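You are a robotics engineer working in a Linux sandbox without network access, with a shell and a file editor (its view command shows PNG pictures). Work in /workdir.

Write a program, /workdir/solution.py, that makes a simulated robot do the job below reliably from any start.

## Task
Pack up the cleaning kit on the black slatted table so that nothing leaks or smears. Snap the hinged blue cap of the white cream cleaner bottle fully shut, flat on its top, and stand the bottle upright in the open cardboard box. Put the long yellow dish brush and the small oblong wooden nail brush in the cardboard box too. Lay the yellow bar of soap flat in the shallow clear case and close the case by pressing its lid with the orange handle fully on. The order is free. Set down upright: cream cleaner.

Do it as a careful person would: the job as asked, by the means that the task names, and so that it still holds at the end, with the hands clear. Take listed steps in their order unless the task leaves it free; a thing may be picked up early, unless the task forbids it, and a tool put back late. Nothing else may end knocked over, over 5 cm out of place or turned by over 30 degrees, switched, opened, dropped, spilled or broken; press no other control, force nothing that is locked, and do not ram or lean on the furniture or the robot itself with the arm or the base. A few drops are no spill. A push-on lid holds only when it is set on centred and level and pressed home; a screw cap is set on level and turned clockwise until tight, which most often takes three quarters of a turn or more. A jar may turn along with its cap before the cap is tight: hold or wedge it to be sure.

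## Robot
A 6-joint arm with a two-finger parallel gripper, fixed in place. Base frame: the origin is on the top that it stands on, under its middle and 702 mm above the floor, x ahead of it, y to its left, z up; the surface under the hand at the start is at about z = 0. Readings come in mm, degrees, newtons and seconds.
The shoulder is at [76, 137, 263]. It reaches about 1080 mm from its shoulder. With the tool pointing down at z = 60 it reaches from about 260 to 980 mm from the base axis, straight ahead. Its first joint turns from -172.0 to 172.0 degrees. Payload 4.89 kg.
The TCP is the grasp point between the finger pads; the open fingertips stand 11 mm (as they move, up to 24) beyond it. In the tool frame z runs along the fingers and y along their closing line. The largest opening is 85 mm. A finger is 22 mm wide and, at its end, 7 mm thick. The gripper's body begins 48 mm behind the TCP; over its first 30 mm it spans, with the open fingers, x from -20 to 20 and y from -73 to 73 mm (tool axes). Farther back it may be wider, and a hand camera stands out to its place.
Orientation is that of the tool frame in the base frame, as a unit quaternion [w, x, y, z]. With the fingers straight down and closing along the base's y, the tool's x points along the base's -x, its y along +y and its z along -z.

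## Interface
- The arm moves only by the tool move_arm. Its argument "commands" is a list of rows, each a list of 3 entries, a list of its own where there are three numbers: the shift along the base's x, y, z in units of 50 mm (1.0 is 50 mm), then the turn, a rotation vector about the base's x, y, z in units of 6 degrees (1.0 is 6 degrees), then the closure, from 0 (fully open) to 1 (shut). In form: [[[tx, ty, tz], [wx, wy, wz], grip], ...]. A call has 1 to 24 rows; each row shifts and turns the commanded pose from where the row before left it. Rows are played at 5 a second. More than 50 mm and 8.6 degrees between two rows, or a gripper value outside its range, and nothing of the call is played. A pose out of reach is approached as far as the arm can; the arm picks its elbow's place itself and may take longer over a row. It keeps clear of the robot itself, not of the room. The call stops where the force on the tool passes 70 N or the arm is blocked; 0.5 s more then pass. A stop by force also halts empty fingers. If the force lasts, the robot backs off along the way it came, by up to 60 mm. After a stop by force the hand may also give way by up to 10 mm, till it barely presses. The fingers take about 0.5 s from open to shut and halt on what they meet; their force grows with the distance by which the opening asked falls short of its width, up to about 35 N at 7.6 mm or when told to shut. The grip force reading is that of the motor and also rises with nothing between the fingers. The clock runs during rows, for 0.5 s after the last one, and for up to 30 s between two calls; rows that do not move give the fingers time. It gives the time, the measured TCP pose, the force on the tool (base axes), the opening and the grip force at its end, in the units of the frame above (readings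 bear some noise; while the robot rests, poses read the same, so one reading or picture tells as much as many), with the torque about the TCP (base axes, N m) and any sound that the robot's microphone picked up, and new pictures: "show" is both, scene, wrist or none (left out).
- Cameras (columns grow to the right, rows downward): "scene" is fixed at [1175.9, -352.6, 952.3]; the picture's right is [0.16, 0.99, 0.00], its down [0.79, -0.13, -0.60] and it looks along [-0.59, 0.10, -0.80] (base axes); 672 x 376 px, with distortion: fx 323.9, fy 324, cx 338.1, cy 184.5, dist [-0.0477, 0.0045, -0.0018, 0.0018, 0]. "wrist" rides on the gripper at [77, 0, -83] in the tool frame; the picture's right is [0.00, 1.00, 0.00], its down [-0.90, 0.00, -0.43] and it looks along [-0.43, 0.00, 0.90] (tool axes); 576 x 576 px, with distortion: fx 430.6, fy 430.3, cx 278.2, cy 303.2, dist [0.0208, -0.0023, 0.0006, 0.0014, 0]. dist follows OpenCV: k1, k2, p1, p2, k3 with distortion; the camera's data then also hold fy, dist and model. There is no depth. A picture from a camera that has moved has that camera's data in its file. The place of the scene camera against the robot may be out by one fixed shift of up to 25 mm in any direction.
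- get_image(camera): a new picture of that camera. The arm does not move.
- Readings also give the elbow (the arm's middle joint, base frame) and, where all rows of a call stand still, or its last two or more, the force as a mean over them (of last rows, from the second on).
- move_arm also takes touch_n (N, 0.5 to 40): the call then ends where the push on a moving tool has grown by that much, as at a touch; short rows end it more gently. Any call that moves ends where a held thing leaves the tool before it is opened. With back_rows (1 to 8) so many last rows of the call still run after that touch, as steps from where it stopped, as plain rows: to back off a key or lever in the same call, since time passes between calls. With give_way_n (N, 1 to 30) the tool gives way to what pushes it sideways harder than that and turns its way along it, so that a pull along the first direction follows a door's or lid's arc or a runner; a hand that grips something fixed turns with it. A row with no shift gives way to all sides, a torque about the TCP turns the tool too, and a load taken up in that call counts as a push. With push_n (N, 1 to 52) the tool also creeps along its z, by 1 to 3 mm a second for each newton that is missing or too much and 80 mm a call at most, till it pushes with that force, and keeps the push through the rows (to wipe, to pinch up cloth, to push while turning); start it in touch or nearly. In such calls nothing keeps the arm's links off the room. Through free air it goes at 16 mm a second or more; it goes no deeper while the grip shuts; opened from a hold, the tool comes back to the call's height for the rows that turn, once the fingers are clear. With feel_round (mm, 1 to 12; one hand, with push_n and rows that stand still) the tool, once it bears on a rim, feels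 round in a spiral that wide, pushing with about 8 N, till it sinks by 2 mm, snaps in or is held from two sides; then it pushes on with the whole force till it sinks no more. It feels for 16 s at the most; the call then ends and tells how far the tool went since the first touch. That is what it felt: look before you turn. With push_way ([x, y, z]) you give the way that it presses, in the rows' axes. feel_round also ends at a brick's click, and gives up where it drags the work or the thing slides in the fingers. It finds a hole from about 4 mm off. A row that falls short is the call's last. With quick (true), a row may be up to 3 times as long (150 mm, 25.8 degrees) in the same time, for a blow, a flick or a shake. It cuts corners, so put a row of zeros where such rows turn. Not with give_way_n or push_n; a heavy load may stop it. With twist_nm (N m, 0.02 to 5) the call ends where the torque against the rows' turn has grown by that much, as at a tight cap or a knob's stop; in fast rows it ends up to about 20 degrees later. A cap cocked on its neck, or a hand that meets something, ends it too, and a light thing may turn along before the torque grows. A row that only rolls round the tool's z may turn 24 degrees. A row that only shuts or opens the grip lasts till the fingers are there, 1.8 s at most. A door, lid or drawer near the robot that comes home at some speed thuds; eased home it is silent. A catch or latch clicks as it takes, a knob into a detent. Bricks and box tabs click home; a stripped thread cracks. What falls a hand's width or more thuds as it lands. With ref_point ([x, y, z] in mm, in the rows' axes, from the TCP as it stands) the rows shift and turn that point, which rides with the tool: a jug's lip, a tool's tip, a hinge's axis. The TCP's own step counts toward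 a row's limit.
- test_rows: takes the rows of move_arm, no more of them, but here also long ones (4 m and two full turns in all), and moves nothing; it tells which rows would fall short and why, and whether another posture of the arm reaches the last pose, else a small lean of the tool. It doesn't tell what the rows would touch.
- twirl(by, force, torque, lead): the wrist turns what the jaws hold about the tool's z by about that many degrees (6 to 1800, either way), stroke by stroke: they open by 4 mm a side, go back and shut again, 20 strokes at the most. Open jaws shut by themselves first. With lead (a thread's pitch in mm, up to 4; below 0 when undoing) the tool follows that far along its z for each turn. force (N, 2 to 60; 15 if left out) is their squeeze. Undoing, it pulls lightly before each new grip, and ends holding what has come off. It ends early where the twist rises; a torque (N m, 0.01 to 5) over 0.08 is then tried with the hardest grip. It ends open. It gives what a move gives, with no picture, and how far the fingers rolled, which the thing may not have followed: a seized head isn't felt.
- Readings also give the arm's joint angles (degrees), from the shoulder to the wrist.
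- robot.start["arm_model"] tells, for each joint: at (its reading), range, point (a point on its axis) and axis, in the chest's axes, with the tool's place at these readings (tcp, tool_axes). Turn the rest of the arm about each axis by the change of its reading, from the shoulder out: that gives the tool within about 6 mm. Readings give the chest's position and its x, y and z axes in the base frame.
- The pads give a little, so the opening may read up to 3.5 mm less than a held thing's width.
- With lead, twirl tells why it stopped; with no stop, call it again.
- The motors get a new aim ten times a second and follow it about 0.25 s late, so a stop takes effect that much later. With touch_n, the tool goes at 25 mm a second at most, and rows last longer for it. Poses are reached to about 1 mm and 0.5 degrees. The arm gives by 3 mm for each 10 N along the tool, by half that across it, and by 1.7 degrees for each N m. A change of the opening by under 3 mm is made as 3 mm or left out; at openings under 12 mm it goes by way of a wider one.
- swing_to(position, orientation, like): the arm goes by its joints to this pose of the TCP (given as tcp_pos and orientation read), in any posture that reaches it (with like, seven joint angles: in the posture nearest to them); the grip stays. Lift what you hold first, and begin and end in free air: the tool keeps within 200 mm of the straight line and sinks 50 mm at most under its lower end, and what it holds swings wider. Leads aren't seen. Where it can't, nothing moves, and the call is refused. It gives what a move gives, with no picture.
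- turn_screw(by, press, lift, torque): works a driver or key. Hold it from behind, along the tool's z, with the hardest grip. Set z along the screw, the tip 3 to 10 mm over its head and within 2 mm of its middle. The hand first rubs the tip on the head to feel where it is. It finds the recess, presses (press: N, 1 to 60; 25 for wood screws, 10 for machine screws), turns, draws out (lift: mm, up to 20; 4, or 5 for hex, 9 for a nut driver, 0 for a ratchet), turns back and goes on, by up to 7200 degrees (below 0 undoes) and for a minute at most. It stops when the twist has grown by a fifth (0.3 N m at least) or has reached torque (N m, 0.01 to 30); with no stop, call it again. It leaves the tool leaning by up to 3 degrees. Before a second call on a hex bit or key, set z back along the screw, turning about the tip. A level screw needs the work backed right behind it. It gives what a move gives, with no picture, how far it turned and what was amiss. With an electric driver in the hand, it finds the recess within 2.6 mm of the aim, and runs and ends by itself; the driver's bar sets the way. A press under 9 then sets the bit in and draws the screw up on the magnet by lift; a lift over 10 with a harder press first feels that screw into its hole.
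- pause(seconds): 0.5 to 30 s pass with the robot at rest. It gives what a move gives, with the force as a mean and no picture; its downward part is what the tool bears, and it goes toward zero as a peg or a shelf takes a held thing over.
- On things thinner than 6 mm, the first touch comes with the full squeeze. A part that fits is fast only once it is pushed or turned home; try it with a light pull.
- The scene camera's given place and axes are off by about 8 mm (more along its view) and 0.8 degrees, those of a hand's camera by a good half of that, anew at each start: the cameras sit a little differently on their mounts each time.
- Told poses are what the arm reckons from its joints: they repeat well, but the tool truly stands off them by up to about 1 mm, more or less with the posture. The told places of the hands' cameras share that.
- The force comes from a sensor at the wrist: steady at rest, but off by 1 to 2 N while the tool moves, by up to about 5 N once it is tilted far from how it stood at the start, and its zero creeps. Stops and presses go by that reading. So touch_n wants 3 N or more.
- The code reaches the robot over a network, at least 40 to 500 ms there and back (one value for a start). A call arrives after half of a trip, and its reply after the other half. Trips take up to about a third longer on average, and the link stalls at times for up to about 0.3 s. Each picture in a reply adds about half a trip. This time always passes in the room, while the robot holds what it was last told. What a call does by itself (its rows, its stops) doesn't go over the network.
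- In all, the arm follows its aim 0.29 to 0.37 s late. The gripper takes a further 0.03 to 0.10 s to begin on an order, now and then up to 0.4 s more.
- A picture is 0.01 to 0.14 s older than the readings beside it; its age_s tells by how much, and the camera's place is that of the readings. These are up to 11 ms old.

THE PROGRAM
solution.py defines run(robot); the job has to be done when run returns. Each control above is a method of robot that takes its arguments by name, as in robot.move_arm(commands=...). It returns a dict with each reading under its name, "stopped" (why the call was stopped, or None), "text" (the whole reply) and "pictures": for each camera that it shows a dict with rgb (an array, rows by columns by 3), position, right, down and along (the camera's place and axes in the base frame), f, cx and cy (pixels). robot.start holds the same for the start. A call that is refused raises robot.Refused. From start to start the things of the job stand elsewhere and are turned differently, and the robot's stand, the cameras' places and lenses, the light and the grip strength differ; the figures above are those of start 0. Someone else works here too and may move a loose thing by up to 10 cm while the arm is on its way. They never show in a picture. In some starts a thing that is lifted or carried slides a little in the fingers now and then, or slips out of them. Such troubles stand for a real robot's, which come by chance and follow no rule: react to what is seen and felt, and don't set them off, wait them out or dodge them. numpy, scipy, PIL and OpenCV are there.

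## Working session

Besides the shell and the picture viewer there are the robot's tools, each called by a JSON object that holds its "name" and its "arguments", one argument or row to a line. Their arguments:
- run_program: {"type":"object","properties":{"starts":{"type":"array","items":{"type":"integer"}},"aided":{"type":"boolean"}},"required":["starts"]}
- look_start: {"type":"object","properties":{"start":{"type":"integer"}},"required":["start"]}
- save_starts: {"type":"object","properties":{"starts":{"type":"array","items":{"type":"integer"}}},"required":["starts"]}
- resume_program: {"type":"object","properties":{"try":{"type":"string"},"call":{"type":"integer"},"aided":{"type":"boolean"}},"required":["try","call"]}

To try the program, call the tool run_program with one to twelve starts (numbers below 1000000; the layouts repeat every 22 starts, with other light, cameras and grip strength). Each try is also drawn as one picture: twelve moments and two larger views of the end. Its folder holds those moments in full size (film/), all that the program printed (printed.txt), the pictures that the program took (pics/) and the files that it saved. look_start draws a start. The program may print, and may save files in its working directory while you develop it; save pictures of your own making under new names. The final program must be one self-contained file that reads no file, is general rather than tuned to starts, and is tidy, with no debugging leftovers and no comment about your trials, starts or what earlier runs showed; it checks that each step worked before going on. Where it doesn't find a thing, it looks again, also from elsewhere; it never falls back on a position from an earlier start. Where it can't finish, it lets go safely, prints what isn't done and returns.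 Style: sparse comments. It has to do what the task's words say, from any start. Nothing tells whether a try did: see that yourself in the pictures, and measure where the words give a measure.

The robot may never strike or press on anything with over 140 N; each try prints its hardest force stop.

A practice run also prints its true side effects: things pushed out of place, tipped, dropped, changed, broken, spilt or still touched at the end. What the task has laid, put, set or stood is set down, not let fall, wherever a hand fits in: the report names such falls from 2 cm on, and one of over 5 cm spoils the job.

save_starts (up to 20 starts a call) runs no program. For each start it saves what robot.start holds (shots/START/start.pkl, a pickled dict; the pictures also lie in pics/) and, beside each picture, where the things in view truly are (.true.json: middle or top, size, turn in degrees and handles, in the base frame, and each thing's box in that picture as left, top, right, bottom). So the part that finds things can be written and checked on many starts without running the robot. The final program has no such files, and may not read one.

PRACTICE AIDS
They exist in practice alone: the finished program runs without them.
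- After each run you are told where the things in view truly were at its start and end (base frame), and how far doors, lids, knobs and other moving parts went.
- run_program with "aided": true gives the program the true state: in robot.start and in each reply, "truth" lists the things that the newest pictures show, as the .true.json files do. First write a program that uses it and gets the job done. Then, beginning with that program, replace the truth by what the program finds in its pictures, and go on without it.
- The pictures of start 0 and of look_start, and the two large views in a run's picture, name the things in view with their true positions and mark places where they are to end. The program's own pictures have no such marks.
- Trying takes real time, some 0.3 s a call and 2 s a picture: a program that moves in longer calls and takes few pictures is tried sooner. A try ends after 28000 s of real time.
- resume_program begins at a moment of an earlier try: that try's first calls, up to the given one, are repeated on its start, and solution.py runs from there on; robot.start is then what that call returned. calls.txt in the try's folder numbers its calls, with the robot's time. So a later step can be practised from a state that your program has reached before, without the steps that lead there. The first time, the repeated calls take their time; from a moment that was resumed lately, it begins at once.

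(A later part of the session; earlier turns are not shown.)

```bash
cd /workdir/w; cat p3.py
```

```text
# ---------------------------------------------------------------- the things

BOX_INSIDE, BOX_OUTSIDE, BOX_FLOOR, BOX_TOP = (301, 181), (350, 230), 6.0, 130.0
CASE_SIZE, CASE_CORNER, CASE_FLOOR, CASE_TOP = (265, 155), 28.0, 4.0, 34.0
BOTTLE_SIZE, CAP_TOP, HINGE, FLIP_THICKNESS = (80, 46), 207.0, 19.5, 8.6
BAR, LID_TILT, PIVOT_ON_TABLE, PIVOT_ON_CASE = 26.2, 4.0, 14.0, 43.0
# level of the outline, its length, width, share of its rectangle and narrowest part that counts
LOOSE = {"soap": (15, 88, 58, 0.88, 26), "nail brush": (27, 97, 38, 0.92, 12), "dish brush": (20, 248, 45, 0.55, 7)}


@dataclass
class Spot:
    """Where a thing is; `swing` is the angle of the cap's flip lid or of the lid's handle."""
    x: float
    y: float
    yaw: float
    z: float = 0.0
    pitch: float = 0.0
    roll: float = 0.0
    swing: float = 0.0
    score: float = 0.0

    @staticmethod
    def of(point, axes, swing=0.0):
        yaw = bearing(axes[:, 0])
        rest = turned(-yaw) @ axes
        return Spot(point[0], point[1], yaw, point[2], bearing([rest[0, 0], -rest[2, 0]]), bearing([rest[1, 1], -rest[1, 2]]), swing)

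    @property
    def point(self):
        return np.array([self.x, self.y, self.z])

    @property
    def axes(self):
        return turned(self.yaw, self.pitch, self.roll)

    @property
    def tilt(self):
        return math.degrees(math.acos(np.clip(self.axes[2, 2], -1, 1)))

    def placed(self, points):
        return np.asarray(points, float) @ self.axes.T + self.point

    def local(self, points):
        return (np.asarray(points, float) - self.point) @ self.axes

    def nudged(self, frame, x=0.0, y=0.0, z=0.0, yaw=0.0, pitch=0.0, roll=0.0, swing=0.0):
        """The spot, shifted along and turned about the axes of another."""
        axes = frame.axes
        turn = axes @ turned(yaw, pitch, roll) @ axes.T
        return Spot.of(frame.point + axes @ [x, y, z] + turn @ (self.point - frame.point), turn @ self.axes, self.swing + swing)


def ring(a, b, z, squareness=2.0):
    t = np.linspace(0, 2 * np.pi, 24, endpoint=False)
    x, y = (np.sign(v) * np.abs(v) ** (2 / squareness) for v in (np.cos(t), np.sin(t)))
    return np.column_stack([a * x, b * y, np.full(len(t), z)])


def tube(*joints):
    """Convex pieces along a chain of balls [x, y, z, radius]."""
    ball = np.array([p for p in itertools.product((-1, 0, 1), repeat=3) if any(p)], float)
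    ball /= np.linalg.norm(ball, axis=1, keepdims=True)
    return [np.vstack([ball * a[3] + a[:3], ball * b[3] + b[:3]]) for a, b in zip(joints, joints[1:])]


def cuboid(size, bottom, top):
    return np.array([[x * size[0] / 2, y * size[1] / 2, z] for x in (-1, 1) for y in (-1, 1) for z in (bottom, top)])


# The bottle's yaw points from its hinge across the cap, the dish brush's to its head.
# The lid's origin lies between the pivots of its handle, whose bar is on the -y side.
SHAPES = {
    "soap": ("yellow", [np.vstack([ring(39, 22, 1, 3), ring(43, 28, 10, 3.5), ring(43, 28, 20, 3.5), ring(39, 22, 29, 3)])]),
    "nail brush": ("wood", [np.vstack([ring(47, 18, 21, 6), ring(47, 18, 31, 6), ring(44, 15, 34, 6)])]),
    "dish brush": ("yellow", tube([-115, 0, 6, 12], [-50, 0, 13, 12.5], [20, 0, 28, 8.5], [88, 0, 33, 10])
                   + [np.vstack([ring(20.5, 20.5, 23), ring(20.5, 20.5, 34)]) + [97, 0, 0]]),
    "bottle": ("blue", [np.vstack([ring(20, 20, 188), ring(20, 20, CAP_TOP - 1)])]),
    "body": ("white", [np.vstack([ring(22, 39, 5, 2.5), ring(23, 40, 100, 2.5), ring(22, 35, 150, 2.5), ring(20, 21, 186)])]),
    "box": ("brown", [np.vstack([cuboid((312, 192), 0, BOX_TOP), cuboid((344, 186), 45, 45), cuboid((304, 224), 45, 45)])]),
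    "lid": ("orange", tube(*[[x, y, 0, 4.8] for x, y in zip((-90, -79, -66, -42, 42, 66, 79, 90), (0, 0, -19, -BAR, -BAR, -19, 0, 0))])
            + [cuboid((8, 18), -5, 5) + [x, 0, 0] for x in (-93.5, 93.5)]),
}
# pitches and rolls in which a fallen thing may lie, by kind
ATTITUDES = {"soap": [[(0, 0), (25, 0), (0, 30)], [(0, 75)]],
             "nail brush": [[(pitch, roll) for pitch in (0, -30, 30)] for roll in (0, 90, 180)],
             "dish brush": [[(pitch, roll) for pitch in (0, -20, 20, -40, 40)] for roll in (0, 90, 180, 270)],
             "bottle": [[(tilt, 0) for tilt in (0, 30, 60, 90)], [(0, tilt) for tilt in (30, 60, 90)]],
             "lid": [[(pitch, 0) for pitch in (0, -8, 8)]]}
FLIP_LID = np.vstack([ring(20, 20, 0), ring(20, 20, FLIP_THICKNESS)]) + [HINGE, 0, 0]
BOX_WALLS = [np.vstack([cuboid((12, 196), 0, BOX_TOP + 2) + [154, 0, 0], cuboid((24, 196), 45, 45) + [166, 0, 0]]),
             np.vstack([cuboid((316, 12), 0, BOX_TOP + 2) + [0, 94, 0], cuboid((316, 24), 45, 45) + [0, 106, 0]])]


def parts_of(name, spot):
    """The convex parts of the thing that have its colour."""
    parts = SHAPES[name][1]
    if name == "bottle":
        parts = parts + [FLIP_LID @ turned(0, -spot.swing).T + [-HINGE, 0, CAP_TOP]]
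    axes = spot.axes @ turned(0, 0, -spot.swing * (name == "lid"))
    return [part @ axes.T + spot.point for part in parts]


def solids_of(name, spot):
    """The convex parts of the thing that hide what lies behind them."""
    if name == "lid":
        return [spot.placed(cuboid((278, 174), -14, 5))]
    if name == "box":
        return [spot.placed(wall * [side, side, 1]) for wall in BOX_WALLS for side in (-1, 1)]
    if name == "case":
        return []
    return parts_of(name, spot) + (parts_of("body", spot) if name == "bottle" else [])


# ---------------------------------------------------------------- finding them

def level_grid(centre, reach, z, step):
    x, y = np.meshgrid(*[c + np.arange(-reach, reach + 0.01, step) for c in centre[:2]])
    return np.dstack([x, y, np.full(x.shape, z)])


def fuse(views, layers, grid):
    """The mean over the views on a grid, and how many of them see each cell."""
    total = count = 0
    for view, layer in zip(views, layers):
        values, seen = view.sample(*layer, grid)
        total, count = total + values * seen, count + seen
    return total / np.maximum(count, 1), count


def colour_map(views, colour, grid, hidden=()):
    return fuse(views, [(v.mask(colour), v.beside(hidden)) for v in views], grid)


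def blobs(mask, grid, least):
    """Each patch as a spot whose yaw points to its wider end, with its length, width and share of its rectangle."""
    step = grid[0, 1, 0] - grid[0, 0, 0]
    count, labels, stats, _ = cv2.connectedComponentsWithStats(mask.astype(np.uint8))
    for k in np.flatnonzero(stats[1:, cv2.CC_STAT_AREA] * step ** 2 > least) + 1:
        points = grid[labels == k]
        yaw = bearing(np.linalg.eigh(np.cov(points[:, :2].T))[1][:, 1])
        local = points @ turned(yaw)
        low, high = np.percentile(local, [0.2, 99.8], axis=0)
        length, width = (high - low + step)[:2]
        if (local[:, 0] < low[0] + 40).sum() > (local[:, 0] > high[0] - 40).sum():
            facing = yaw + 180
        else:
            facing = yaw
        x, y, _ = turned(yaw) @ (low + high) / 2
        yield Spot(x, y, wrap(facing)), length, width, len(points) * step ** 2 / (length * width)


def agreement(name, views, spot, hidden=()):
    """The colour's share inside the thing's silhouettes less its share just outside them."""
    hit = area = halo = rim = 0
    for view in views:
        free, mask = view.beside(hidden), view.mask(SHAPES[name][0])
        shape = view.silhouette(parts_of(name, spot))
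        around = (cv2.dilate(shape, disc(17)) - cv2.dilate(shape, disc(7))) & free
        hit, area = hit + np.count_nonzero(shape & free & mask), area + np.count_nonzero(shape & free)
        halo, rim = halo + np.count_nonzero(around & mask), rim + np.count_nonzero(around)
    return hit / area - halo / max(rim, 1) if area > 150 else 0.0


def coverage(names, views, hidden=()):
    """A function of a spot: the pixels of the right colour less those of a wrong one within the shapes' silhouettes."""
    layers = {name: [cv2.GaussianBlur((2.0 * v.mask(SHAPES[name][0]).astype(np.float32) - 1) * v.beside(hidden), (0, 0), 1.5)
                     * (0.4 if name == "body" else 1.0) for v in views] for name in names}

    def covered(spot):
        total = 0.0
        for name in names:
            parts = parts_of(name, spot)
            for view, layer in zip(views, layers[name]):
                shape = view.silhouette(parts)
                total += cv2.mean(layer, shape)[0] * cv2.countNonZero(shape)
        return total

    return covered


def fit_shape(name, views, guesses, hidden=(), frame=None, also=(), **free):
    """Moves the best of the guesses until its silhouettes cover the colour; `free` gives the ways and first steps."""
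    covered = coverage((name, *also), views, hidden)
    best, steps = max(guesses, key=covered), np.vstack([np.zeros(len(free)), np.diag(list(free.values()))])
    frame = frame or Spot(best.x, best.y, best.yaw, best.z)
    for scale in (1.0, -0.3):
        found = minimize(lambda p: -covered(best.nudged(frame, **dict(zip(free, p)))), steps[0], method="Nelder-Mead",
                         options=dict(initial_simplex=steps * scale, xatol=0.08, fatol=np.inf, maxfev=400)).x
        best = best.nudged(frame, **dict(zip(free, found)))
    return replace(best, score=agreement(name, views, best, hidden))


def best_of(spots, least):
    return max((s for s in spots if s.score > least), key=lambda s: s.score, default=None)


def find_loose(name, views, centre, reach, hidden=(), floor=0.0):
    level, length, width, fill, thinnest = LOOSE[name]
    step = 1.0 if reach < 300 else 2.0
    grid = level_grid(centre, reach, floor + level, step)
    mask = (colour_map(views, SHAPES[name][0], grid, hidden)[0] > 0.45).astype(np.uint8)
    mask = cv2.morphologyEx(mask, cv2.MORPH_CLOSE, disc(6 / step))
    if name == "dish brush":
        mask &= 1 - cv2.dilate(cv2.morphologyEx(mask, cv2.MORPH_OPEN, disc(53 / step)), disc(12 / step))
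    mask = cv2.morphologyEx(mask, cv2.MORPH_OPEN, disc(thinnest / step))
    return best_of([replace(s, z=floor, score=1 - 2 * abs(long / length - 1) - abs(wide / width - 1) - abs(share - fill))
                    for s, long, wide, share in blobs(mask, grid, 1200)], 0.2)


def find_box(views, centre, reach, hidden=()):
    grid = level_grid(centre, reach, BOX_TOP - 2, 4.0)
    mask = (colour_map(views, "brown", grid, hidden)[0] > 0.6).astype(np.uint8)
    patches = [s for s, *_ in blobs(cv2.morphologyEx(mask, cv2.MORPH_CLOSE, disc(13)), grid, 15000)]
    return best_of([fit_shape("box", views, [replace(s, yaw=s.yaw + d) for d in range(0, 180, 15)], hidden, x=15, y=15, yaw=6)
                    for s in patches], 0.55)


def find_bottle(views, centre, reach, floor=0.0):
    grid = level_grid(centre, reach, floor + CAP_TOP - 4, 2.0)
    share, count = colour_map(views, "blue", grid)
    votes = cv2.GaussianBlur(((2 * share - 1) * count).astype(np.float32), (0, 0), 5)
    peaks = (votes == cv2.dilate(votes, disc(11))) & (votes > 0.1)
    found = []
    for x, y, _ in grid[peaks][np.argsort(-votes[peaks])][:3]:
        gaping = [Spot(x, y, yaw, floor, swing=swing) for yaw in range(0, 360, 20) for swing in (60, 110, 145)]
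        found.append(fit_shape("bottle", views, gaping, x=4, y=4, yaw=12, swing=15))
        found.append(fit_shape("bottle", views, [Spot(x, y, 0, floor)], x=4, y=4))
    found = [s for s in found if s.score > 0.55 and (s.swing == 0 or 30 < s.swing < 160)]
    best = max(found, key=coverage(["bottle"], views), default=None)
    if best and best.swing == 0:
        body = fit_shape("body", views, [replace(best, yaw=yaw) for yaw in range(0, 180, 10)], parts_of("bottle", best), yaw=5)
        best.yaw = body.yaw
    return best


def find_lid(views, centre, reach, z=PIVOT_ON_TABLE, roll=-LID_TILT):
    grid = level_grid(centre, reach, z, 2.0)
    mask = cv2.dilate((colour_map(views, "orange", grid)[0] > 0.3).astype(np.uint8), disc(5))
    found = []
    for patch, length, *_ in blobs(mask, grid, 1500):
        if 130 < length < 250:
            guesses = [Spot(*(patch.point + heading(yaw + 90) * 11 + heading(yaw) * along)[:2], yaw, z, roll=roll)
                       for yaw in (patch.yaw, patch.yaw + 180) for along in range(-40, 41, 8)]
            found.append(fit_shape("lid", views, guesses, x=3, y=3, yaw=2))
    return best_of(found, 0.55)


def find_fallen(name, views, centre, reach, hidden=()):
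    """The thing in any attitude: its shape is tried wherever the views agree on its colour."""
    grids = np.array([level_grid(centre, reach, z, 4.0) for z in range(8, 220, 8)])
    share, count = colour_map(views, SHAPES[name][0], grids.reshape(-1, *grids.shape[2:]), hidden)
    votes = np.where((share > 0.6) & (count > 1), share ** 4, 0).reshape(grids.shape[:3])
    labels, count = ndimage.label(votes > 0, np.ones((3, 3, 3)))
    weights = np.bincount(labels.ravel(), votes.ravel(), count + 1)
    middle = np.vstack(parts_of(name, Spot(0, 0, 0))).mean(0)
    also, found = ("body",) * (name == "bottle"), []
    free = dict(x=8, y=5, z=8, yaw=8, pitch=8, **{"swing" if name == "lid" else "roll": 12})
    for k in [k for k in np.argsort(-weights)[:3] if weights[k] > max(8, 0.1 * weights.max())]:
        seed = np.average(grids[labels == k], 0, votes[labels == k] ** 3)
        for attitudes in ATTITUDES[name]:
            frames = [turned(yaw, pitch, roll) for yaw in range(0, 360, 12) for pitch, roll in attitudes]
            guesses = [Spot.of(seed - axes @ middle, axes) for axes in frames]
            found.append(fit_shape(name, views, guesses, hidden, Spot.of(seed, max(guesses, key=coverage((name, *also), views, hidden)).axes), also, **free))
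    return max((s for s in found if s.score > 0.35), key=coverage((name, *also), views, hidden), default=None)


def find_held_lid(view, spot, tool):
    """The held lid, whose handle may have slid or rolled between the fingers."""
    bar = Spot.of(spot.placed(turned(0, 0, -spot.swing) @ [0, -BAR, 0]), turned(wrap(tool.yaw - spot.yaw, 180)) @ spot.axes)
    flat = Spot.of(bar.placed([0, BAR, 0]), bar.axes)
    guesses = [flat.nudged(bar, roll=-swing) for swing in range(0, 120, 15)]
    handle = fit_shape("lid", [view], guesses, (), bar, x=3, y=1, z=2, pitch=2, roll=6)
    x, y, _ = handle.point - tool.axes[:, 1] * tool.local(handle.placed([0, -BAR, 0]))[1]
    return replace(spot, x=x, y=y, yaw=bar.yaw, score=handle.score)


def case_rim():
    """Points round the case's rim and their inward normals."""
    a, b = CASE_SIZE[0] / 2 - CASE_CORNER, CASE_SIZE[1] / 2 - CASE_CORNER
    quarter = [(x, b, 90) for x in np.arange(1.0, a, 2)] + [(a, y, 0) for y in np.arange(1.0, b, 2)]
    quarter += [(a, b, t) for t in np.arange(5, 90, 10)]
    points = np.array([[x, y, CASE_TOP] + (CASE_CORNER - 0.2) * heading(t) for x, y, t in quarter])
    normals = -np.array([heading(t) for _, _, t in quarter])
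    signs = [(x, y, 1) for x in (-1, 1) for y in (-1, 1)]
    return np.vstack([points * s for s in signs]), np.vstack([normals * s for s in signs])


def faint_lines(view, hidden):
    """The blue channel's fine detail, and where it is free of glare and of the gaps between the slats."""
    red, _, blue = cv2.split(view.balanced(0.6))
    detail = blue - cv2.GaussianBlur(cv2.morphologyEx(blue, cv2.MORPH_OPEN, disc(13)), (0, 0), 8)
    bright = (cv2.morphologyEx(red, cv2.MORPH_TOPHAT, disc(13)) > 50) & (red > 0.92 * blue)
    bright |= red > 135
    bright = cv2.dilate(cv2.morphologyEx(bright.astype(np.uint8), cv2.MORPH_OPEN, np.ones((2, 2))), disc(5))
    return np.clip(detail, -30, 70), view.beside(hidden) & (1 - bright)


def rough_case(views, layers, centre, reach):
    step = 1.4
    grid = level_grid(centre, reach, CASE_TOP, step)
    detail, count = fuse(views, layers, grid)
    detail = np.where(count > 0, cv2.GaussianBlur(detail.astype(np.float32), (0, 0), 0.6), np.nan).astype(np.float32)
    middle, best = (len(grid) - 1) / 2, Spot(0, 0, 0, score=-1)
    for yaw in np.arange(0, 180, 2.0):
        spin = cv2.getRotationMatrix2D((middle, middle), yaw, 1)
        image, score = cv2.warpAffine(detail, spin, detail.shape, borderValue=np.nan), 0
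        for axis, side in itertools.product((0, 1), (-1, 1)):
            edge = np.nan_to_num(np.clip((image - np.roll(image, -2 * side, 1 - axis)) / 10, -1, 1))
            edge = cv2.blur(edge, (1, 9) if axis == 0 else (9, 1))
            span = int((CASE_SIZE[1 - axis] - 2 * CASE_CORNER) / step)
            edge = cv2.blur(cv2.dilate(edge, np.ones((1, 3) if axis == 0 else (3, 1))), (1, span) if axis == 0 else (span, 1))
            score = score + np.roll(edge, -side * round((CASE_SIZE[axis] / 2 - 0.7) / step), 1 - axis)
        _, top, _, cell = cv2.minMaxLoc(score)
        if top > best.score:
            x, y, _ = grid[0, 0] + step * (middle + turned(yaw) @ [cell[0] - middle, cell[1] - middle, 0])
            best = Spot(x, y, yaw, score=top)
    return best


def find_case(views, centre, reach, hidden=(), guess=None):
    """The clear case shows as little more than a thin bright line along its rim."""
    layers = [faint_lines(v, hidden) for v in views]
    points, normals = case_rim()

    def contrast(pose, outside, inside):
        grid = Spot(*pose).placed([points - outside * normals, points + inside * normals])
        values, seen = map(np.array, zip(*[v.sample(*layer, grid) for v, layer in zip(views, layers)]))
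        seen = seen.all(1)
        rise = np.tanh((values[:, 1] - values[:, 0]) / (10 * outside ** -0.7 + 6)) * seen
        return rise.sum(0) / np.maximum(seen.sum(0), 1), seen.any(0)

    rough = guess or rough_case(views, layers, centre, reach)
    pose = max(([rough.x + x, rough.y + y, rough.yaw + t] for x in (-2, 0, 2) for y in (-2, 0, 2) for t in (-1, 0, 1)),
               key=lambda p: contrast(p, 3.0, 1.2)[0].sum())
    for spans in ((3.0, 1.2), (0.9, 0.9)):
        pose = minimize(lambda p: -contrast(p, *spans)[0].sum(), pose, method="Nelder-Mead", options=dict(
            initial_simplex=np.vstack([pose, pose + np.diag([0.8, 0.8, 0.4])]), xatol=0.05, fatol=np.inf)).x
    line, seen = contrast(pose, 2.5, 1.1)
    sides = [line[seen & (normals[:, k] * s > 0.7)] for k in (0, 1) for s in (-1, 1)]
    sides = sorted(side.sum() / max(len(side), 25) for side in sides)
    return best_of([Spot(*pose, score=(sides[0] + sides[1]) / 2)], 0.25)
```

```bash
cd /workdir/w; cat p4.py
```

```text
# ---------------------------------------------------------------- planning

def ball_grid(xs, ys, zs, radius):
    return np.array([[*p, radius] for p in itertools.product(xs, ys, zs)], float)


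@dataclass
class Handling:
    target: str
    width: float        # where it is gripped
    opening: float
    grips: list         # offset along it, height of the pads, and what speaks against that grip
    carried: float      # least height on the way
    rise: float         # height over its place at which it arrives
    sag: float          # allowance for its sliding in the fingers
    balls: np.ndarray


HANDLING = {
    "dish brush": Handling("box", 22, 50, [(10, 26, 0), (-15, 21.5, 3), (35, 29, 3), (-40, 21.5, 7), (-65, 21.5, 12)], 100, 194, 45,
                           np.vstack([ball_grid(range(-114, 80, 16), (0,), (13,), 13), [[99, 0, 24, 26]]])),
    "nail brush": Handling("box", 36, 62, [(0, 21.5, 0), (-12, 21.5, 5), (12, 21.5, 5), (-24, 21.5, 10), (24, 21.5, 10)], 100, 184, 35,
                           ball_grid((-31, -10, 10, 31), (0,), (18,), 19)),
    "bottle": Handling("box", 40, 75, [(0, 203, 0)], 70, 160, 10, ball_grid((0,), (-18, 0, 18), (20, 55, 90, 125), 23)),
    "soap": Handling("case", 56, 85, [(0, 21.5, 0), (-15, 21.5, 8), (15, 21.5, 8)], 50, 46, 0, ball_grid((-29, 0, 29), (-14, 14), (15,), 15)),
    "lid": Handling("case", 10, 26, [(0, 14, 0), (-24, 14, 4), (24, 14, 4)], 75, 45, 15,
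                    ball_grid(range(-125, 126, 25), range(-75, 76, 25), (-13,), 14)),
}
HOVER, RELEASE, LOWEST_GRIP = 95.0, 12.0, 27.5


def within(target, size, points):
    return bool((np.abs(target.local(points)[..., :2]) < np.divide(size, 2)).all())


def floor_under(point, known):
    for name, size, floor in (("box", BOX_INSIDE, BOX_FLOOR), ("case", CASE_SIZE, CASE_FLOOR)):
        if name in known and within(known[name], size, point):
            return floor
    return 0.0


def in_place(name, known):
    handling = HANDLING[name]
    if name not in known or handling.target not in known:
        return False
    spot, target = known[name], known[handling.target]
    points = spot.placed(handling.balls[:, :3])
    if name == "soap":
        return within(target, np.subtract(CASE_SIZE, 40), points) and spot.tilt < 8
    if name == "bottle":
        return within(target, BOX_INSIDE, points) and spot.tilt < 5 and spot.z < BOX_FLOOR + 8
    return within(target, BOX_INSIDE, points) and points[:, 2].max() < BOX_TOP - 30


def middle_of(name, spot):
    return spot.placed([0, 0, 110 * (name == "bottle")])


def levelled(name, spot, known):
    """The spot set square on the floor, if it nearly is."""
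    floor = floor_under(spot.point, known)
    if name == "lid" or spot.tilt > 7 or spot.z > floor + 9:
        return spot
    x, y, _ = spot.placed([0, 0, CAP_TOP if name == "bottle" else 20])
    return Spot(x, y, spot.yaw, floor, score=spot.score)


def squared(name, spot):
    """The spot with the thing's back up: rolling a brush or turning the soap over hardly changes its outline."""
    if name not in LOOSE:
        return spot
    middle = np.array([0.0, 0.0, 24.0 if name == "dish brush" else 16.0])
    axes = turned(spot.yaw, spot.pitch, wrap(spot.roll, 180) if name == "soap" else 0.0)
    return Spot.of(spot.placed(middle) - axes @ middle, axes)


def walls(spot, inside, outside, top):
    (a, b), (c, d) = inside, outside
    return [block(spot.placed([s * x, s * y, 0]), spot.yaw, size, -50, top) for s in (-1, 1)
            for x, y, size in (((a + c) / 4, 0, ((c - a) / 2, d)), (0, (b + d) / 4, (c, (d - b) / 2)))]


def blocks_of(name, spot):
    if name == "box":
        return walls(spot, BOX_INSIDE, BOX_OUTSIDE, BOX_TOP)
    if name == "case":
        return walls(spot, (228, 120), CASE_SIZE, CASE_TOP)
    if name == "lid" or spot.tilt > 8:
        points = np.vstack(solids_of(name, spot))
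        centre, size, yaw = cv2.minAreaRect(points[:, :2].astype(np.float32))
        return [block(centre, yaw, size, -50, points[:, 2].max())]
    pieces = {"soap": [(0, 87, 57, 30)], "nail brush": [(0, 95, 36, 34)],
              "dish brush": [(-85, 80, 26, 22), (15, 120, 22, 38), (99, 52, 52, 39)],
              "bottle": [(0, 46, 80, 170), (0, 46, 56, 217)] + [(-32, 60, 44, 252)] * int(spot.swing > 20)}[name]
    return [block(spot.placed([x, 0, 0]), spot.yaw, size, -50, spot.z + top) for x, *size, top in pieces]


class Hold:
    """How the tool stands in the frame of the thing that it holds."""

    def __init__(self, name, spot, pose):
        self.name, self.handling, self.swing = name, HANDLING[name], spot.swing
        self.axes = spot.axes.T @ tool_axes(pose)
        self.point = spot.local(pose[:3])

    def poses(self, points, frames):
        return poses_from(points + frames @ self.point, frames @ self.axes)

    def pose(self, spot):
        return self.poses(spot.point, spot.axes[None])[0]

    def spot(self, pose):
        axes = tool_axes(pose) @ self.axes.T
        return Spot.of(pose[:3] - axes @ self.point, axes, self.swing)

    def balls(self):
        balls = np.vstack([self.handling.balls, self.handling.balls - [0, 0, self.handling.sag, 0]])
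        return np.column_stack([(balls[:, :3] - self.point) @ self.axes, balls[:, 3]])


def room_above(poses, balls, blocks, heights):
    return np.min([clearances(shifted(poses, h * UP), balls, blocks, 20.0) for h in heights], (0, 2))


def grasps(name, spot, floor):
    """Tool poses that take the thing, each with what speaks against it."""
    for (along, height, cost), lean, flip in itertools.product(HANDLING[name].grips, (0, -10, 10, -20, 20, -30), (0, 180)):
        across = -BAR * math.cos(math.radians(spot.swing)) if name == "lid" else 0.0
        middle = spot.placed([along, across, height + 10 * abs(heading(lean)[1]) * (name != "bottle")])
        axes = spot.axes @ turned(flip, lean) @ DOWN
        pose = poses_from([middle - 6 * axes[:, 2]], axes[None])[0]
        yield at_height(pose, max(pose[2], floor + LOWEST_GRIP)), cost + 0.12 * abs(lean)


def in_box(box, along, across, yaw):
    """A spot on the box's floor; `along` and `across` count toward the robot."""
    x, y, _ = box.placed([*(np.sign(box.local(SHOULDER)[:2]) * [along, across]), 0])
    return Spot(x, y, box.yaw + yaw, BOX_FLOOR)


def choices(*ranges):
    return np.array(list(itertools.product(*ranges)), float)


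def places(name, known, blocks):
    """Where the thing may end: points, frames and their worth."""
    handling = HANDLING[name]
    target = known[handling.target]
    if name == "lid":
        z, options = PIVOT_ON_CASE, choices((0,), (0,), (0, 180), (0,))
    elif name == "soap":
        z, options = CASE_FLOOR, choices(range(-60, 61, 15), (0,), range(0, 360, 30), (0,))
    elif name == "bottle":
        z, options = BOX_FLOOR, choices(range(-108, 109, 12), range(-54, 55, 6), range(0, 360, 30), (0,))
    else:
        along, turn = (range(-12, 13, 12), 6) if name == "dish brush" else (range(-100, 101, 20), 22.5)
        turns = [t + d * turn for t in (0, 180) for d in range(-2, 3)]
        z, options = BOX_FLOOR, choices(along, range(-54, 55, 9), turns, (0, -12, 12, -24, 24))
    points = target.placed(np.column_stack([options[:, :2], z + 0.2 * np.abs(options[:, 3])]))
    frames = Rotation.from_euler("ZX", options[:, 2:] + [target.yaw, 0], degrees=True).as_matrix()
    if name == "lid":
        return points, frames, np.zeros(len(points))
    balls = points[:, None] + handling.balls[:, :3] @ frames.transpose(0, 2, 1), handling.balls[:, 3]
    room = gaps(*balls, blocks, 20.0).min(1)
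    worth = np.minimum(room, 18 if name == "bottle" else 13) - 0.2 * np.abs(options[:, 3])
    if name == "soap":
        worth -= 0.03 * np.abs(options[:, 0]) + 0.02 * np.abs(wrap(options[:, 2], 180))
    if name.endswith("brush") and not in_place("bottle", known):
        worth += gaps(*balls, blocks_of("bottle", in_box(target, 92, 48, 90)), 14.0).min(1)
    if name == "nail brush" and not in_place("dish brush", known):
        lane = [block(in_box(target, 0, -45, 0).point, target.yaw, (260, 46), -50, 50),
                block(in_box(target, 0, -10, 0).point, target.yaw, (40, 60), -50, 50)]
        worth += gaps(*balls, lane, 14.0).min(1)
    order = [k for k in np.argsort(-worth) if room[k] > 3][:2500]
    return points[order], frames[order], worth[order]


def best_place(hold, options, blocks, start):
    """The tool's best pose for setting the held thing down, and its worth."""
    points, frames, worth = options
    if not len(points):
        return None, -np.inf
    poses = hold.poses(points, frames)
    room = posture(shifted(poses, hold.handling.rise * UP))["slack"] + 3
    near = room > 3
    if near.any():
        hand = hand_balls(hold.handling.width + RELEASE)
        room[near] = np.minimum(room[near], room_above(poses[near], hand, blocks, (0, 45, 90)))
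    worth = np.where(room > 3, worth + 1.5 * np.minimum(room, 15) - 0.006 * np.abs(poses[:, 3] - start[3]), -np.inf)
    return poses[worth.argmax()] if np.isfinite(worth.max()) else None, worth.max()


def plan_grasp(name, spot, known, blocks, shunned):
    """The grasp with the most room both where the thing lies and where it goes, and the opening for it."""
    handling, options, ranked = HANDLING[name], places(name, known, blocks), []
    for pose, cost in grasps(name, spot, floor_under(spot.point, known)):
        cost += 15 * sum(np.linalg.norm(pose[:3] - point) < 11 for point in shunned)
        for opening, tight in ((handling.opening, 0), (handling.width + 14, 8)):
            room = room_above(pose, hand_balls(opening), blocks, (0, 30, 60, HOVER))[0]
            if room > 1:
                ranked.append((1.5 * min(room, 15) - cost - tight, pose, opening))
    best, best_worth = None, -np.inf
    for worth, pose, opening in sorted(ranked, key=lambda r: -r[0]):
        if worth + options[2].max(initial=-np.inf) + 22 > best_worth:
            worth += best_place(Hold(name, spot, pose), options, blocks, pose)[1]
            if worth > best_worth:
                best, best_worth = (pose, opening), worth
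    if best is None:
        raise Setback(f"there is no room to move the {name}")
    return best


def plan_raising(spot, known, blocks):
    """The tool's poses that take the fallen bottle by its cap and tip it up over the edge of its base."""
    axis = spot.axes[:, 2]
    across = heading(bearing(axis) + 90)
    base = spot.placed(ring(22, 39, 0, 2.5))
    edge = spot.point + np.cross(axis, across) * ((base - spot.point) @ np.cross(axis, across)).min()
    shares = np.linspace(0, 1, 10)
    turns = Rotation.from_rotvec(-spot.tilt * shares[:, None] * across, degrees=True)
    pads = edge + turns.apply(spot.placed([0, 0, 200]) - edge)
    floor, best = floor_under(pads[0], known), (-np.inf, None)
    for lean, follow, flip in itertools.product(range(0, 61, 15), (1.0, 0.66, 0.33, 0.0), (0, 180)):
        leans = lean - follow * spot.tilt * shares
        axes = np.array([turned(bearing(axis), pitch) @ turned(flip) @ DOWN for pitch in leans])
        way = poses_from(pads - 6 * axes[:, :, 2], axes)
        way[:, 2] = np.maximum(way[:, 2], floor + LOWEST_GRIP)
        hand, ground = hand_balls(HANDLING["bottle"].opening), block(pads[0], 0, (900, 900), -50, floor - 8)
        room = min(room_above(way[0], hand, blocks + [ground], (0, 30, 60, HOVER))[0], clearances(way, hand, blocks).min())
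        worth = min(room, 12) + 20 * follow - 0.15 * np.abs(leans).max()
        if room > 1 and np.abs(leans).max() < 61 and np.abs(np.diff(way[:, 3])).max() < 90 and worth > best[0]:
            best = worth, way
    if best[1] is None:
        raise Setback("there is no room to stand the bottle up")
    return best[1], Spot.of(edge + turns[-1].apply(spot.point - edge), turns[-1].as_matrix() @ spot.axes)
```

```bash
cd /workdir/w; cat p5.py
```

```text
# ---------------------------------------------------------------- the job

# bearing and distance of the place looked at, the camera's distance from it, the tool's yaw and pitch
SURVEY = [(-62, 440, 590, -150, 22), (-47, 790, 600, -90, 18), (-25, 920, 620, -30, 5), (-3, 880, 640, 0, 5),
          (0, 520, 600, 60, 22), (-18, 500, 520, 110, 15), (-16, 470, 470, 40, 25), (-16, 470, 470, -50, 0),
          (-25, 520, 470, -140, 25)]
WIDER_SURVEY = [(-85, 450, 560, -120, 15), (-65, 720, 560, -65, 15), (-40, 1020, 640, -40, -5), (-15, 1080, 640, -15, -10),
                (15, 850, 600, 15, 10), (30, 480, 560, 30, 22), (-5, 330, 560, 80, 25), (-33, 650, 620, 20, 22)]
TABLE_MIDDLE, TABLE_REACH = (600.0, -220.0), 640.0
# height of what is looked at, and the camera's distance from it
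CLOSE_LOOK = {"box": (100, 400), "bottle": (207, 240), "lid": (14, 330), "soap": (15, 390),
              "dish brush": (20, 390), "nail brush": (25, 390), "case": (34, 330)}


def view_pose(point, distance, yaw, pitch):
    axes, tilt = tool_axes([0, 0, 0, yaw, pitch, 0]), math.radians(CAMERA_TILT)
    return make_pose(point - axes @ (CAMERA_AT + distance * np.array([-math.sin(tilt), 0, math.cos(tilt)])), yaw, pitch)


def directions(points, origin):
    return (points - origin) / np.linalg.norm(points - origin, axis=-1, keepdims=True)


class Worker:
    """Keeps track of the things, looks for them, and takes and puts them."""

    def __init__(self, robot):
        self.arm, self.eye = Arm(robot), Eye()
        self.known, self.home = {}, {}
        self.hold = None
        self.dropped, self.doubted = set(), set()
        self.shunned = []

    def blocks(self, *without):
        without += (self.hold.name,) if self.hold else ()
        return STAND + [b for name, spot in self.known.items() if name not in without for b in blocks_of(name, spot)]

    def hidden(self, *without):
        return [part for name, spot in self.known.items() if name not in without for part in solids_of(name, spot)]

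    def balls(self):
        hand = hand_balls(self.arm.opening)
        return np.vstack([hand, self.hold.balls()]) if self.hold else hand

    def picture(self):
        if self.hold:
            self.known[self.hold.name] = self.hold.spot(self.arm.pose)
        return self.eye.take(self.arm.reply)

    def glance(self):
        self.arm.rest(show="wrist")
        return self.picture()

    def go(self, pose, lowest=200.0):
        """Travels to the pose and takes a picture there."""
        if self.hold:
            lowest = self.hold.handling.carried + self.hold.point[2]
        way, room = route(self.arm.pose, pose, self.balls(), self.blocks(), lowest)
        if room < 0:
            raise Setback("there is no free way")
        self.arm.move(*way, speed=32.0 if self.hold else 47.0, rest=1, show="wrist")
        return self.picture()

    # ---- looking

    def look(self, point, distance, yaw=None, pitch=25.0, lowest=200.0, unlike=()):
        """A picture of the point, from as near the wanted side and slope as the arm can get, and unlike other views."""
        if self.arm.opening < 80:
            self.arm.set_opening(85)
        yaw = self.arm.pose[3] if yaw is None else yaw
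        back = -heading(bearing(np.subtract(point, SHOULDER)))
        options = choices((0, 40, 80, 160), (0, 50, 120), range(-180, 180, 30), sorted({pitch, 25, 15, 5, -5, -15, -25}))
        poses = np.array([view_pose(point + back * b, distance + d, yaw + t, p) for b, d, t, p in options])
        room = clearances(poses, self.balls(), self.blocks()).min(1)
        cost = 0.5 * options[:, 0] + 0.15 * options[:, 1] + np.abs(options[:, 3] - pitch) + 0.5 * np.maximum(60 - room, 0)
        cost += 0.07 * np.abs(options[:, 2]) + 0.03 * np.abs(poses[:, 3] - self.arm.pose[3])
        sights = directions(poses[:, :3] + tool_axes(poses) @ CAMERA_AT, point)
        for view in unlike:
            cost += 300 * np.maximum(0.5 - np.linalg.norm(sights - directions(view.at, point), axis=1), 0)
        if "box" in self.known and lowest < 300:
            line = point + sights[:, None] * np.arange(30, 200, 10)[:, None]
            cost += 70 * (gaps(line, np.zeros(line.shape[1]), walls(self.known["box"], BOX_INSIDE, (315, 195), BOX_TOP)).min(1) < 4)
        cost[(room < 15) | (posture(poses)["slack"] < 6)] = np.inf
        if not np.isfinite(cost.min()):
            raise Setback("that place cannot be looked at")
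        return self.go(poses[cost.argmin()], lowest)

    def survey(self, stations):
        return [self.look(radius * heading(angle), distance, yaw, pitch, lowest=330) for angle, radius, distance, yaw, pitch in stations]

    def search(self, name, views, centre, reach):
        """The thing, if it stands or lies as usual."""
        floor = floor_under([*centre[:2], 0], self.known) if reach < TABLE_REACH else 0.0
        if name == "box":
            return find_box(views, centre, reach, self.hidden(name))
        if name == "bottle":
            return find_bottle(views, centre, reach, floor)
        if name == "lid":
            return find_lid(views, centre, reach)
        if name == "case":
            return find_case(views, centre, reach, self.hidden(name))
        return find_loose(name, views, centre, reach, self.hidden(name, "lid"), floor)

    def search_anyhow(self, name, views, centre, reach):
        spot = find_fallen(name, views, centre, reach, self.hidden(name, "lid")) if name in HANDLING else None
        return levelled(name, spot, self.known) if spot else self.search(name, views, centre, reach)

    def take_stock(self):
        views = self.survey(SURVEY)
        self.eye.balance()
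        self.eye.calibrate()
        for more in ((), WIDER_SURVEY):
            if len(self.known) < len(CLOSE_LOOK):
                views += self.survey(more)
                for name in CLOSE_LOOK:
                    spot = self.known.get(name) or self.search(name, views, TABLE_MIDDLE, TABLE_REACH)
                    if spot:
                        self.known[name] = spot
        self.home = dict(self.known)

    def look_closely(self, name):
        height, distance = CLOSE_LOOK[name]
        for _ in range(3):
            point = self.known[name].point * [1, 1, 0] + height * UP
            spot = self.search(name, [self.look(point, distance)], point, 290)
            if spot is None:
                break
            self.known[name] = spot
            if apart(spot.point, point) < 30:
                return True
        return False

    def look_round(self, name):
        for distance in (440, 600, 440):
            point = middle_of(name, self.known[name]) * [1, 1, 0] + 30 * UP
            views = []
            for _ in range(3):
                views.append(self.look(point, distance + 70 * (name == "bottle"), lowest=270, unlike=views))
            spot = self.search_anyhow(name, views, point, 0.65 * distance)
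            if spot:
                self.known[name] = spot
                if distance < 500 and apart(middle_of(name, spot), point) < 90:
                    return True
            elif distance > 500:
                break
        return False

    def find(self, name):
        """Where the thing is now: by a close look, else by looks from all round, else by a survey of the table."""
        if name in self.known:
            usual = name not in self.dropped and self.known[name].tilt < 5
            if usual and self.look_closely(name) or self.look_round(name):
                return self.known[name]
        for stations in (SURVEY, WIDER_SURVEY):
            spot = self.search_anyhow(name, self.survey(stations), TABLE_MIDDLE, TABLE_REACH)
            if spot:
                self.known[name] = spot
                if self.look_round(name):
                    return self.known[name]
        raise Setback(f"the {name} was not found")

    def still_there(self, name, view, within):
        """The thing as the view shows it, if that is about where it was."""
        spot = self.known[name]
        now = fit_shape(name, [view], [spot], self.hidden(name, "lid"), x=3, y=3, yaw=3)
        slack = 1.6 if name in self.dropped else 1.0
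        near = apart(now.point, spot.point) < within * slack and (name == "bottle" or abs(wrap(now.yaw - spot.yaw)) < 12 * slack)
        return now if near and now.score > 0.4 / slack else None

    def confirm(self, name, view, within=8.0):
        if not self.still_there(name, view, within):
            raise Setback(f"the {name} is not where it was")

    # ---- taking and putting

    def obstacles(self, name):
        return self.blocks(name, *("case", "soap") * (name == "lid"))

    def grasp(self, name, pose, opening):
        arm = self.arm
        arm.set_opening(opening)
        self.confirm(name, self.go(shifted(pose, HOVER * UP)))
        blocked = arm.feel(shifted(pose, 14 * UP), force=4.0, speed=5.0)
        if not blocked:
            arm.settle(shifted(pose, 14 * UP))
            self.confirm(name, self.glance(), 10.0)
            if arm.feel(shifted(pose, -8 * UP * (name == "lid"))):
                blocked = arm.point[2] > pose[2] + 8
                arm.move(shifted(arm.pose, 1.3 * UP), rest=1)
        if blocked:
            self.shunned.append(pose[:3])
            raise Setback(f"the fingers met something at the {name}")
        arm.set_opening(0)
        if not self.gripping(name):
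            self.shunned.append(pose[:3])
            raise Setback(f"the grip on the {name} is {arm.opening:.0f} mm wide")
        arm.loaded = True

    def gripping(self, name):
        return 0.55 * HANDLING[name].width < self.arm.opening < HANDLING[name].width + 7

    def pick(self, name):
        spot = squared(name, self.known[name])
        if name == "bottle" and spot.tilt > 25:
            way, upright = plan_raising(spot, self.known, self.obstacles(name))
            self.grasp(name, way[0], HANDLING[name].opening)
            self.hold = Hold(name, upright, way[-1])
            self.arm.move(*way[1:], speed=10.0)
        else:
            self.grasp(name, *plan_grasp(name, spot, self.known, self.obstacles(name), self.shunned))
            self.hold = Hold(name, spot, self.arm.pose)
        self.arm.lift(40)

    def target_moved(self, view):
        """Whether the box, or the case with the soap in it, is seen to have been moved."""
        if self.hold.name == "lid":
            return not self.still_there("soap", view, 25.0)
        if self.hold.name == "soap":
            return False
        box, hidden = self.known["box"], self.hidden("box")
        now, covered = fit_shape("box", [view], [box], hidden, x=20, y=20), coverage(["box"], [view], hidden)
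        return apart(now.point, box.point) > 9 and covered(now) - covered(box) > 5000

    def bring(self):
        """Carries what is held to above its place and returns the tool's pose there."""
        name, target = self.hold.name, self.hold.handling.target
        blocks = self.obstacles(name)
        pose, _ = best_place(self.hold, places(name, self.known, blocks), blocks, self.arm.pose)
        if pose is None:
            raise Setback(f"there is no room for the {name}")
        view = self.go(shifted(pose, self.hold.handling.rise * UP))
        if name not in self.doubted and self.target_moved(view):
            self.doubted.add(name)
            raise Setback(f"the {target} is not where it was")
        return pose

    def lower(self, pose):
        """Lowers what is held until it bears; returns how far above the pose that was."""
        force = 6.0 if self.hold.name == "bottle" else 3.0
        if not self.arm.feel(shifted(pose, 16 * UP), force=5.0, speed=5.0) and not self.arm.feel(shifted(pose, -18 * UP), force=force):
            raise Setback(f"nothing bears the {self.hold.name}")
        return self.arm.point[2] - pose[2]

    def let_go(self, rise):
        name, arm = self.hold.name, self.arm
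        spot = self.hold.spot(arm.pose)
        self.known[name] = spot if name == "lid" else Spot(spot.x, spot.y, spot.yaw, floor_under(spot.point, self.known))
        self.hold = None
        self.dropped.discard(name)
        arm.release(RELEASE + 2)
        arm.lift(30, speed=8.0)
        arm.lift(rise - 30, speed=25.0, rest=1, show="wrist")
        return self.picture()

    def put_back(self):
        name = self.hold.name
        pose = self.hold.pose(self.home[name])
        self.go(drawn_in(shifted(pose, 50 * UP)))
        self.lower(pose)
        self.let_go(HOVER)

    def put_down(self):
        self.lower(at_height(self.arm.pose, self.hold.point[2]))
        self.let_go(HOVER)

    def recover(self):
        """Sets down what is held, notes what has fallen, and takes the hand clear."""
        arm = self.arm
        for way_out in (self.put_back, self.put_back, self.put_down):
            with contextlib.suppress(Setback):
                arm.rest(3)
                if self.hold and self.gripping(self.hold.name):
                    way_out()
        if self.hold:
            spot = self.hold.spot(arm.pose)
            self.known[self.hold.name] = Spot(spot.x, spot.y, spot.yaw)
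            self.dropped.add(self.hold.name)
            self.hold = None
        with contextlib.suppress(Setback):
            arm.release(RELEASE)
            arm.lift(max(300 - arm.point[2], 10), speed=25.0)


class Job(Worker):
    def __init__(self, robot):
        super().__init__(robot)
        self.done = set()
        self.cap_height = None

    def pack(self, name):
        self.find(HANDLING[name].target)
        self.find(name)
        if name not in self.dropped and in_place(name, self.known):
            return
        if name not in self.dropped and not floor_under(self.known[name].point, self.known):
            self.home[name] = self.known[name]
        self.pick(name)
        high = self.lower(self.bring())
        if high > (45 if name.endswith("brush") else 14):
            raise Setback(f"the {name} came to bear {high:.0f} mm too high")
        view = self.let_go(160.0 if name.endswith("brush") else HOVER)
        self.known[name] = self.still_there(name, view, 20.0) or self.find(name)
        if not in_place(name, self.known):
            raise Setback(f"the {name} is not in its place")

    def plan_shutting(self, spot):
        """The closed fingers' way behind the flip lid and over it to above the cap's front."""
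        hinge, ahead = spot.placed([-HINGE, 0, CAP_TOP]), heading(spot.yaw)

        def behind(swing):
            c, s, _ = heading(swing)
            return hinge + ahead * (34 * c - FLIP_THICKNESS * s - 7) + UP * (34 * s + FLIP_THICKNESS * c + 24)

        if spot.swing > 0:
            first = min(max(spot.swing, 50), 110)
            points = [behind(first) - ahead * (15 + max(spot.swing - 110, 0) * 0.7)]
            points += [behind(swing) for swing in np.linspace(first, 12, 9)] + [hinge + 24 * ahead + 42 * UP]
        else:
            points = [spot.placed([0, 0, CAP_TOP + height]) for height in (52, 42)]
        points.insert(0, points[0] + 60 * UP)
        ways = [np.array([[*point, *make_pose(points[0], spot.yaw + turn, lean)[3:]] for point in points])
                for lean in (0, -10, 10, -20, 20) for turn in (-90, 90)]
        ways = [w for w in ways if clearances(w, hand_balls(0), self.blocks("bottle")).min() > 5 and posture(w)["slack"].min() > 5]
        if not ways:
            raise Setback("the cap is out of reach")
        return min(ways, key=lambda w: 30 * abs(w[0, 4]) + abs(w[0, 3] - self.arm.pose[3]))

    def shut_cap(self):
        arm, spot = self.arm, self.find("bottle")
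        if spot.tilt > 5 or "bottle" in self.done and not in_place("bottle", self.known):
            self.done.discard("bottle")
            self.pack("bottle")
            spot = self.find("bottle")
        way = self.plan_shutting(spot)
        arm.set_opening(0)
        self.confirm("bottle", self.go(way[0]), 6.0)
        if arm.feel(way[1], speed=4.0):
            raise Setback("the fingers met something beside the cap")
        self.confirm("bottle", self.glance(), 6.0)
        arm.sounds = ""
        arm.move(*way[2:], speed=5.0, rest=1)
        self.known["bottle"] = replace(spot, swing=0.0)
        if not arm.feel(shifted(way[-1], -16 * UP), speed=1.0):
            raise Setback("the cap was not under the fingers")

        def height():
            return arm.point[2] - spot.z - CAP_TOP - fingertip(0) * abs(arm.axes[2, 2]) - 11 * abs(arm.axes[2, 0])

        if self.cap_height is None or height() > self.cap_height + 1:
            arm.press()
        shut, level = arm.snapped() or height() < FLIP_THICKNESS + 1.5, height()
        arm.lift(60)
        if not shut or self.find("bottle").swing > 0:
            raise Setback("the cap did not snap shut")
        self.cap_height = level

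    def seat_lid(self, pose, aim):
        """Sets the lid down with its middle on the aim and presses it; tells whether it holds."""
        arm = self.arm
        arm.sounds = ""
        for _ in range(3):
            pose = shifted(pose, (aim - self.hold.spot(pose).point) * [1, 1, 0])
            above = at_height(pose, min(arm.point[2], pose[2] + 20))
            if not arm.feel(at_height(pose, arm.point[2]), above, force=5.0, speed=5.0):
                arm.settle(above)
                if not arm.feel(shifted(pose, -14 * UP), speed=1.0):
                    raise Setback("nothing bears the lid")
            seen = find_held_lid(self.glance(), self.known["lid"], Spot.of(arm.point, arm.axes))
            if arm.snapped() or seen.score < 0.6 or apart(seen.point, aim) < 1.5:
                break
            self.hold = Hold("lid", seen, arm.pose)
            arm.lift(8, speed=4.0)
        if arm.point[2] > pose[2] + 12:
            raise Setback("the lid does not come down on the case")
        arm.press()
        if arm.snapped():
            return True
        seated = arm.pose
        arm.lift(8, speed=2.0)
        laden = arm.push() < self.idle_push - 2.5
        return laden and arm.feel(shifted(seated, -6 * UP), speed=1.0)

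    def close_case(self):
        if "lid" in self.dropped or "lid" in self.known and apart(self.known["lid"].point, self.known["case"].point) < 150:
            self.find("lid")
            self.pick("lid")
            self.put_back()
        self.eye.calibrate()
        case = self.find("case")
        self.find("soap")
        if not in_place("soap", self.known):
            self.done.discard("soap")
            raise Setback("the soap does not lie in the case")
        other = self.look(case.placed([0, 0, CASE_TOP]), CLOSE_LOOK["case"][1], self.arm.pose[3] + 180)
        again = find_case([other], case.point, 290, self.hidden("case"), guess=case) or case
        case = self.known["case"] = Spot((case.x + again.x) / 2, (case.y + again.y) / 2, (case.yaw + again.yaw) / 2)
        self.home["lid"] = self.find("lid")
        self.idle_push = self.arm.push()
        self.pick("lid")
        pose = self.bring()
        if not any(self.seat_lid(pose, case.placed([x, y, 0])) for x, y in ((0, 0), (0, 3), (0, -3), (3, 0), (-3, 0))):
            raise Setback("the lid did not snap on")
        self.let_go(HOVER)

    def work(self):
        steps = [("cap", None, "shutting the cap", self.shut_cap),
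                 ("nail brush", None, "packing the nail brush", lambda: self.pack("nail brush")),
                 ("dish brush", None, "packing the dish brush", lambda: self.pack("dish brush")),
                 ("bottle", "cap", "standing the bottle in the box", lambda: self.pack("bottle")),
                 ("soap", None, "laying the soap in the case", lambda: self.pack("soap")),
                 ("lid", "soap", "closing the case", self.close_case),
                 ("check", "bottle", "making sure of the packed bottle and its cap", self.shut_cap)]
        for _ in range(3):
            for name, first, words, step in steps:
                for _ in range(3):
                    if name not in self.done and (first is None or first in self.done):
                        try:
                            step()
                            self.done.add(name)
                        except Setback as setback:
                            print(f"Setback in {words}: {setback}")
                            self.recover()
        return [words for name, _, words, _ in steps if name not in self.done]


def run(robot):
    job = Job(robot)
    for _ in range(3):
        try:
            job.take_stock()
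            break
        except Setback as setback:
            print(f"Setback in looking over the table: {setback}")
            job.recover()
    left = job.work()
    job.recover()
    print("Not done: " + "; ".join(left) if left else "The cleaning kit is packed.")
```

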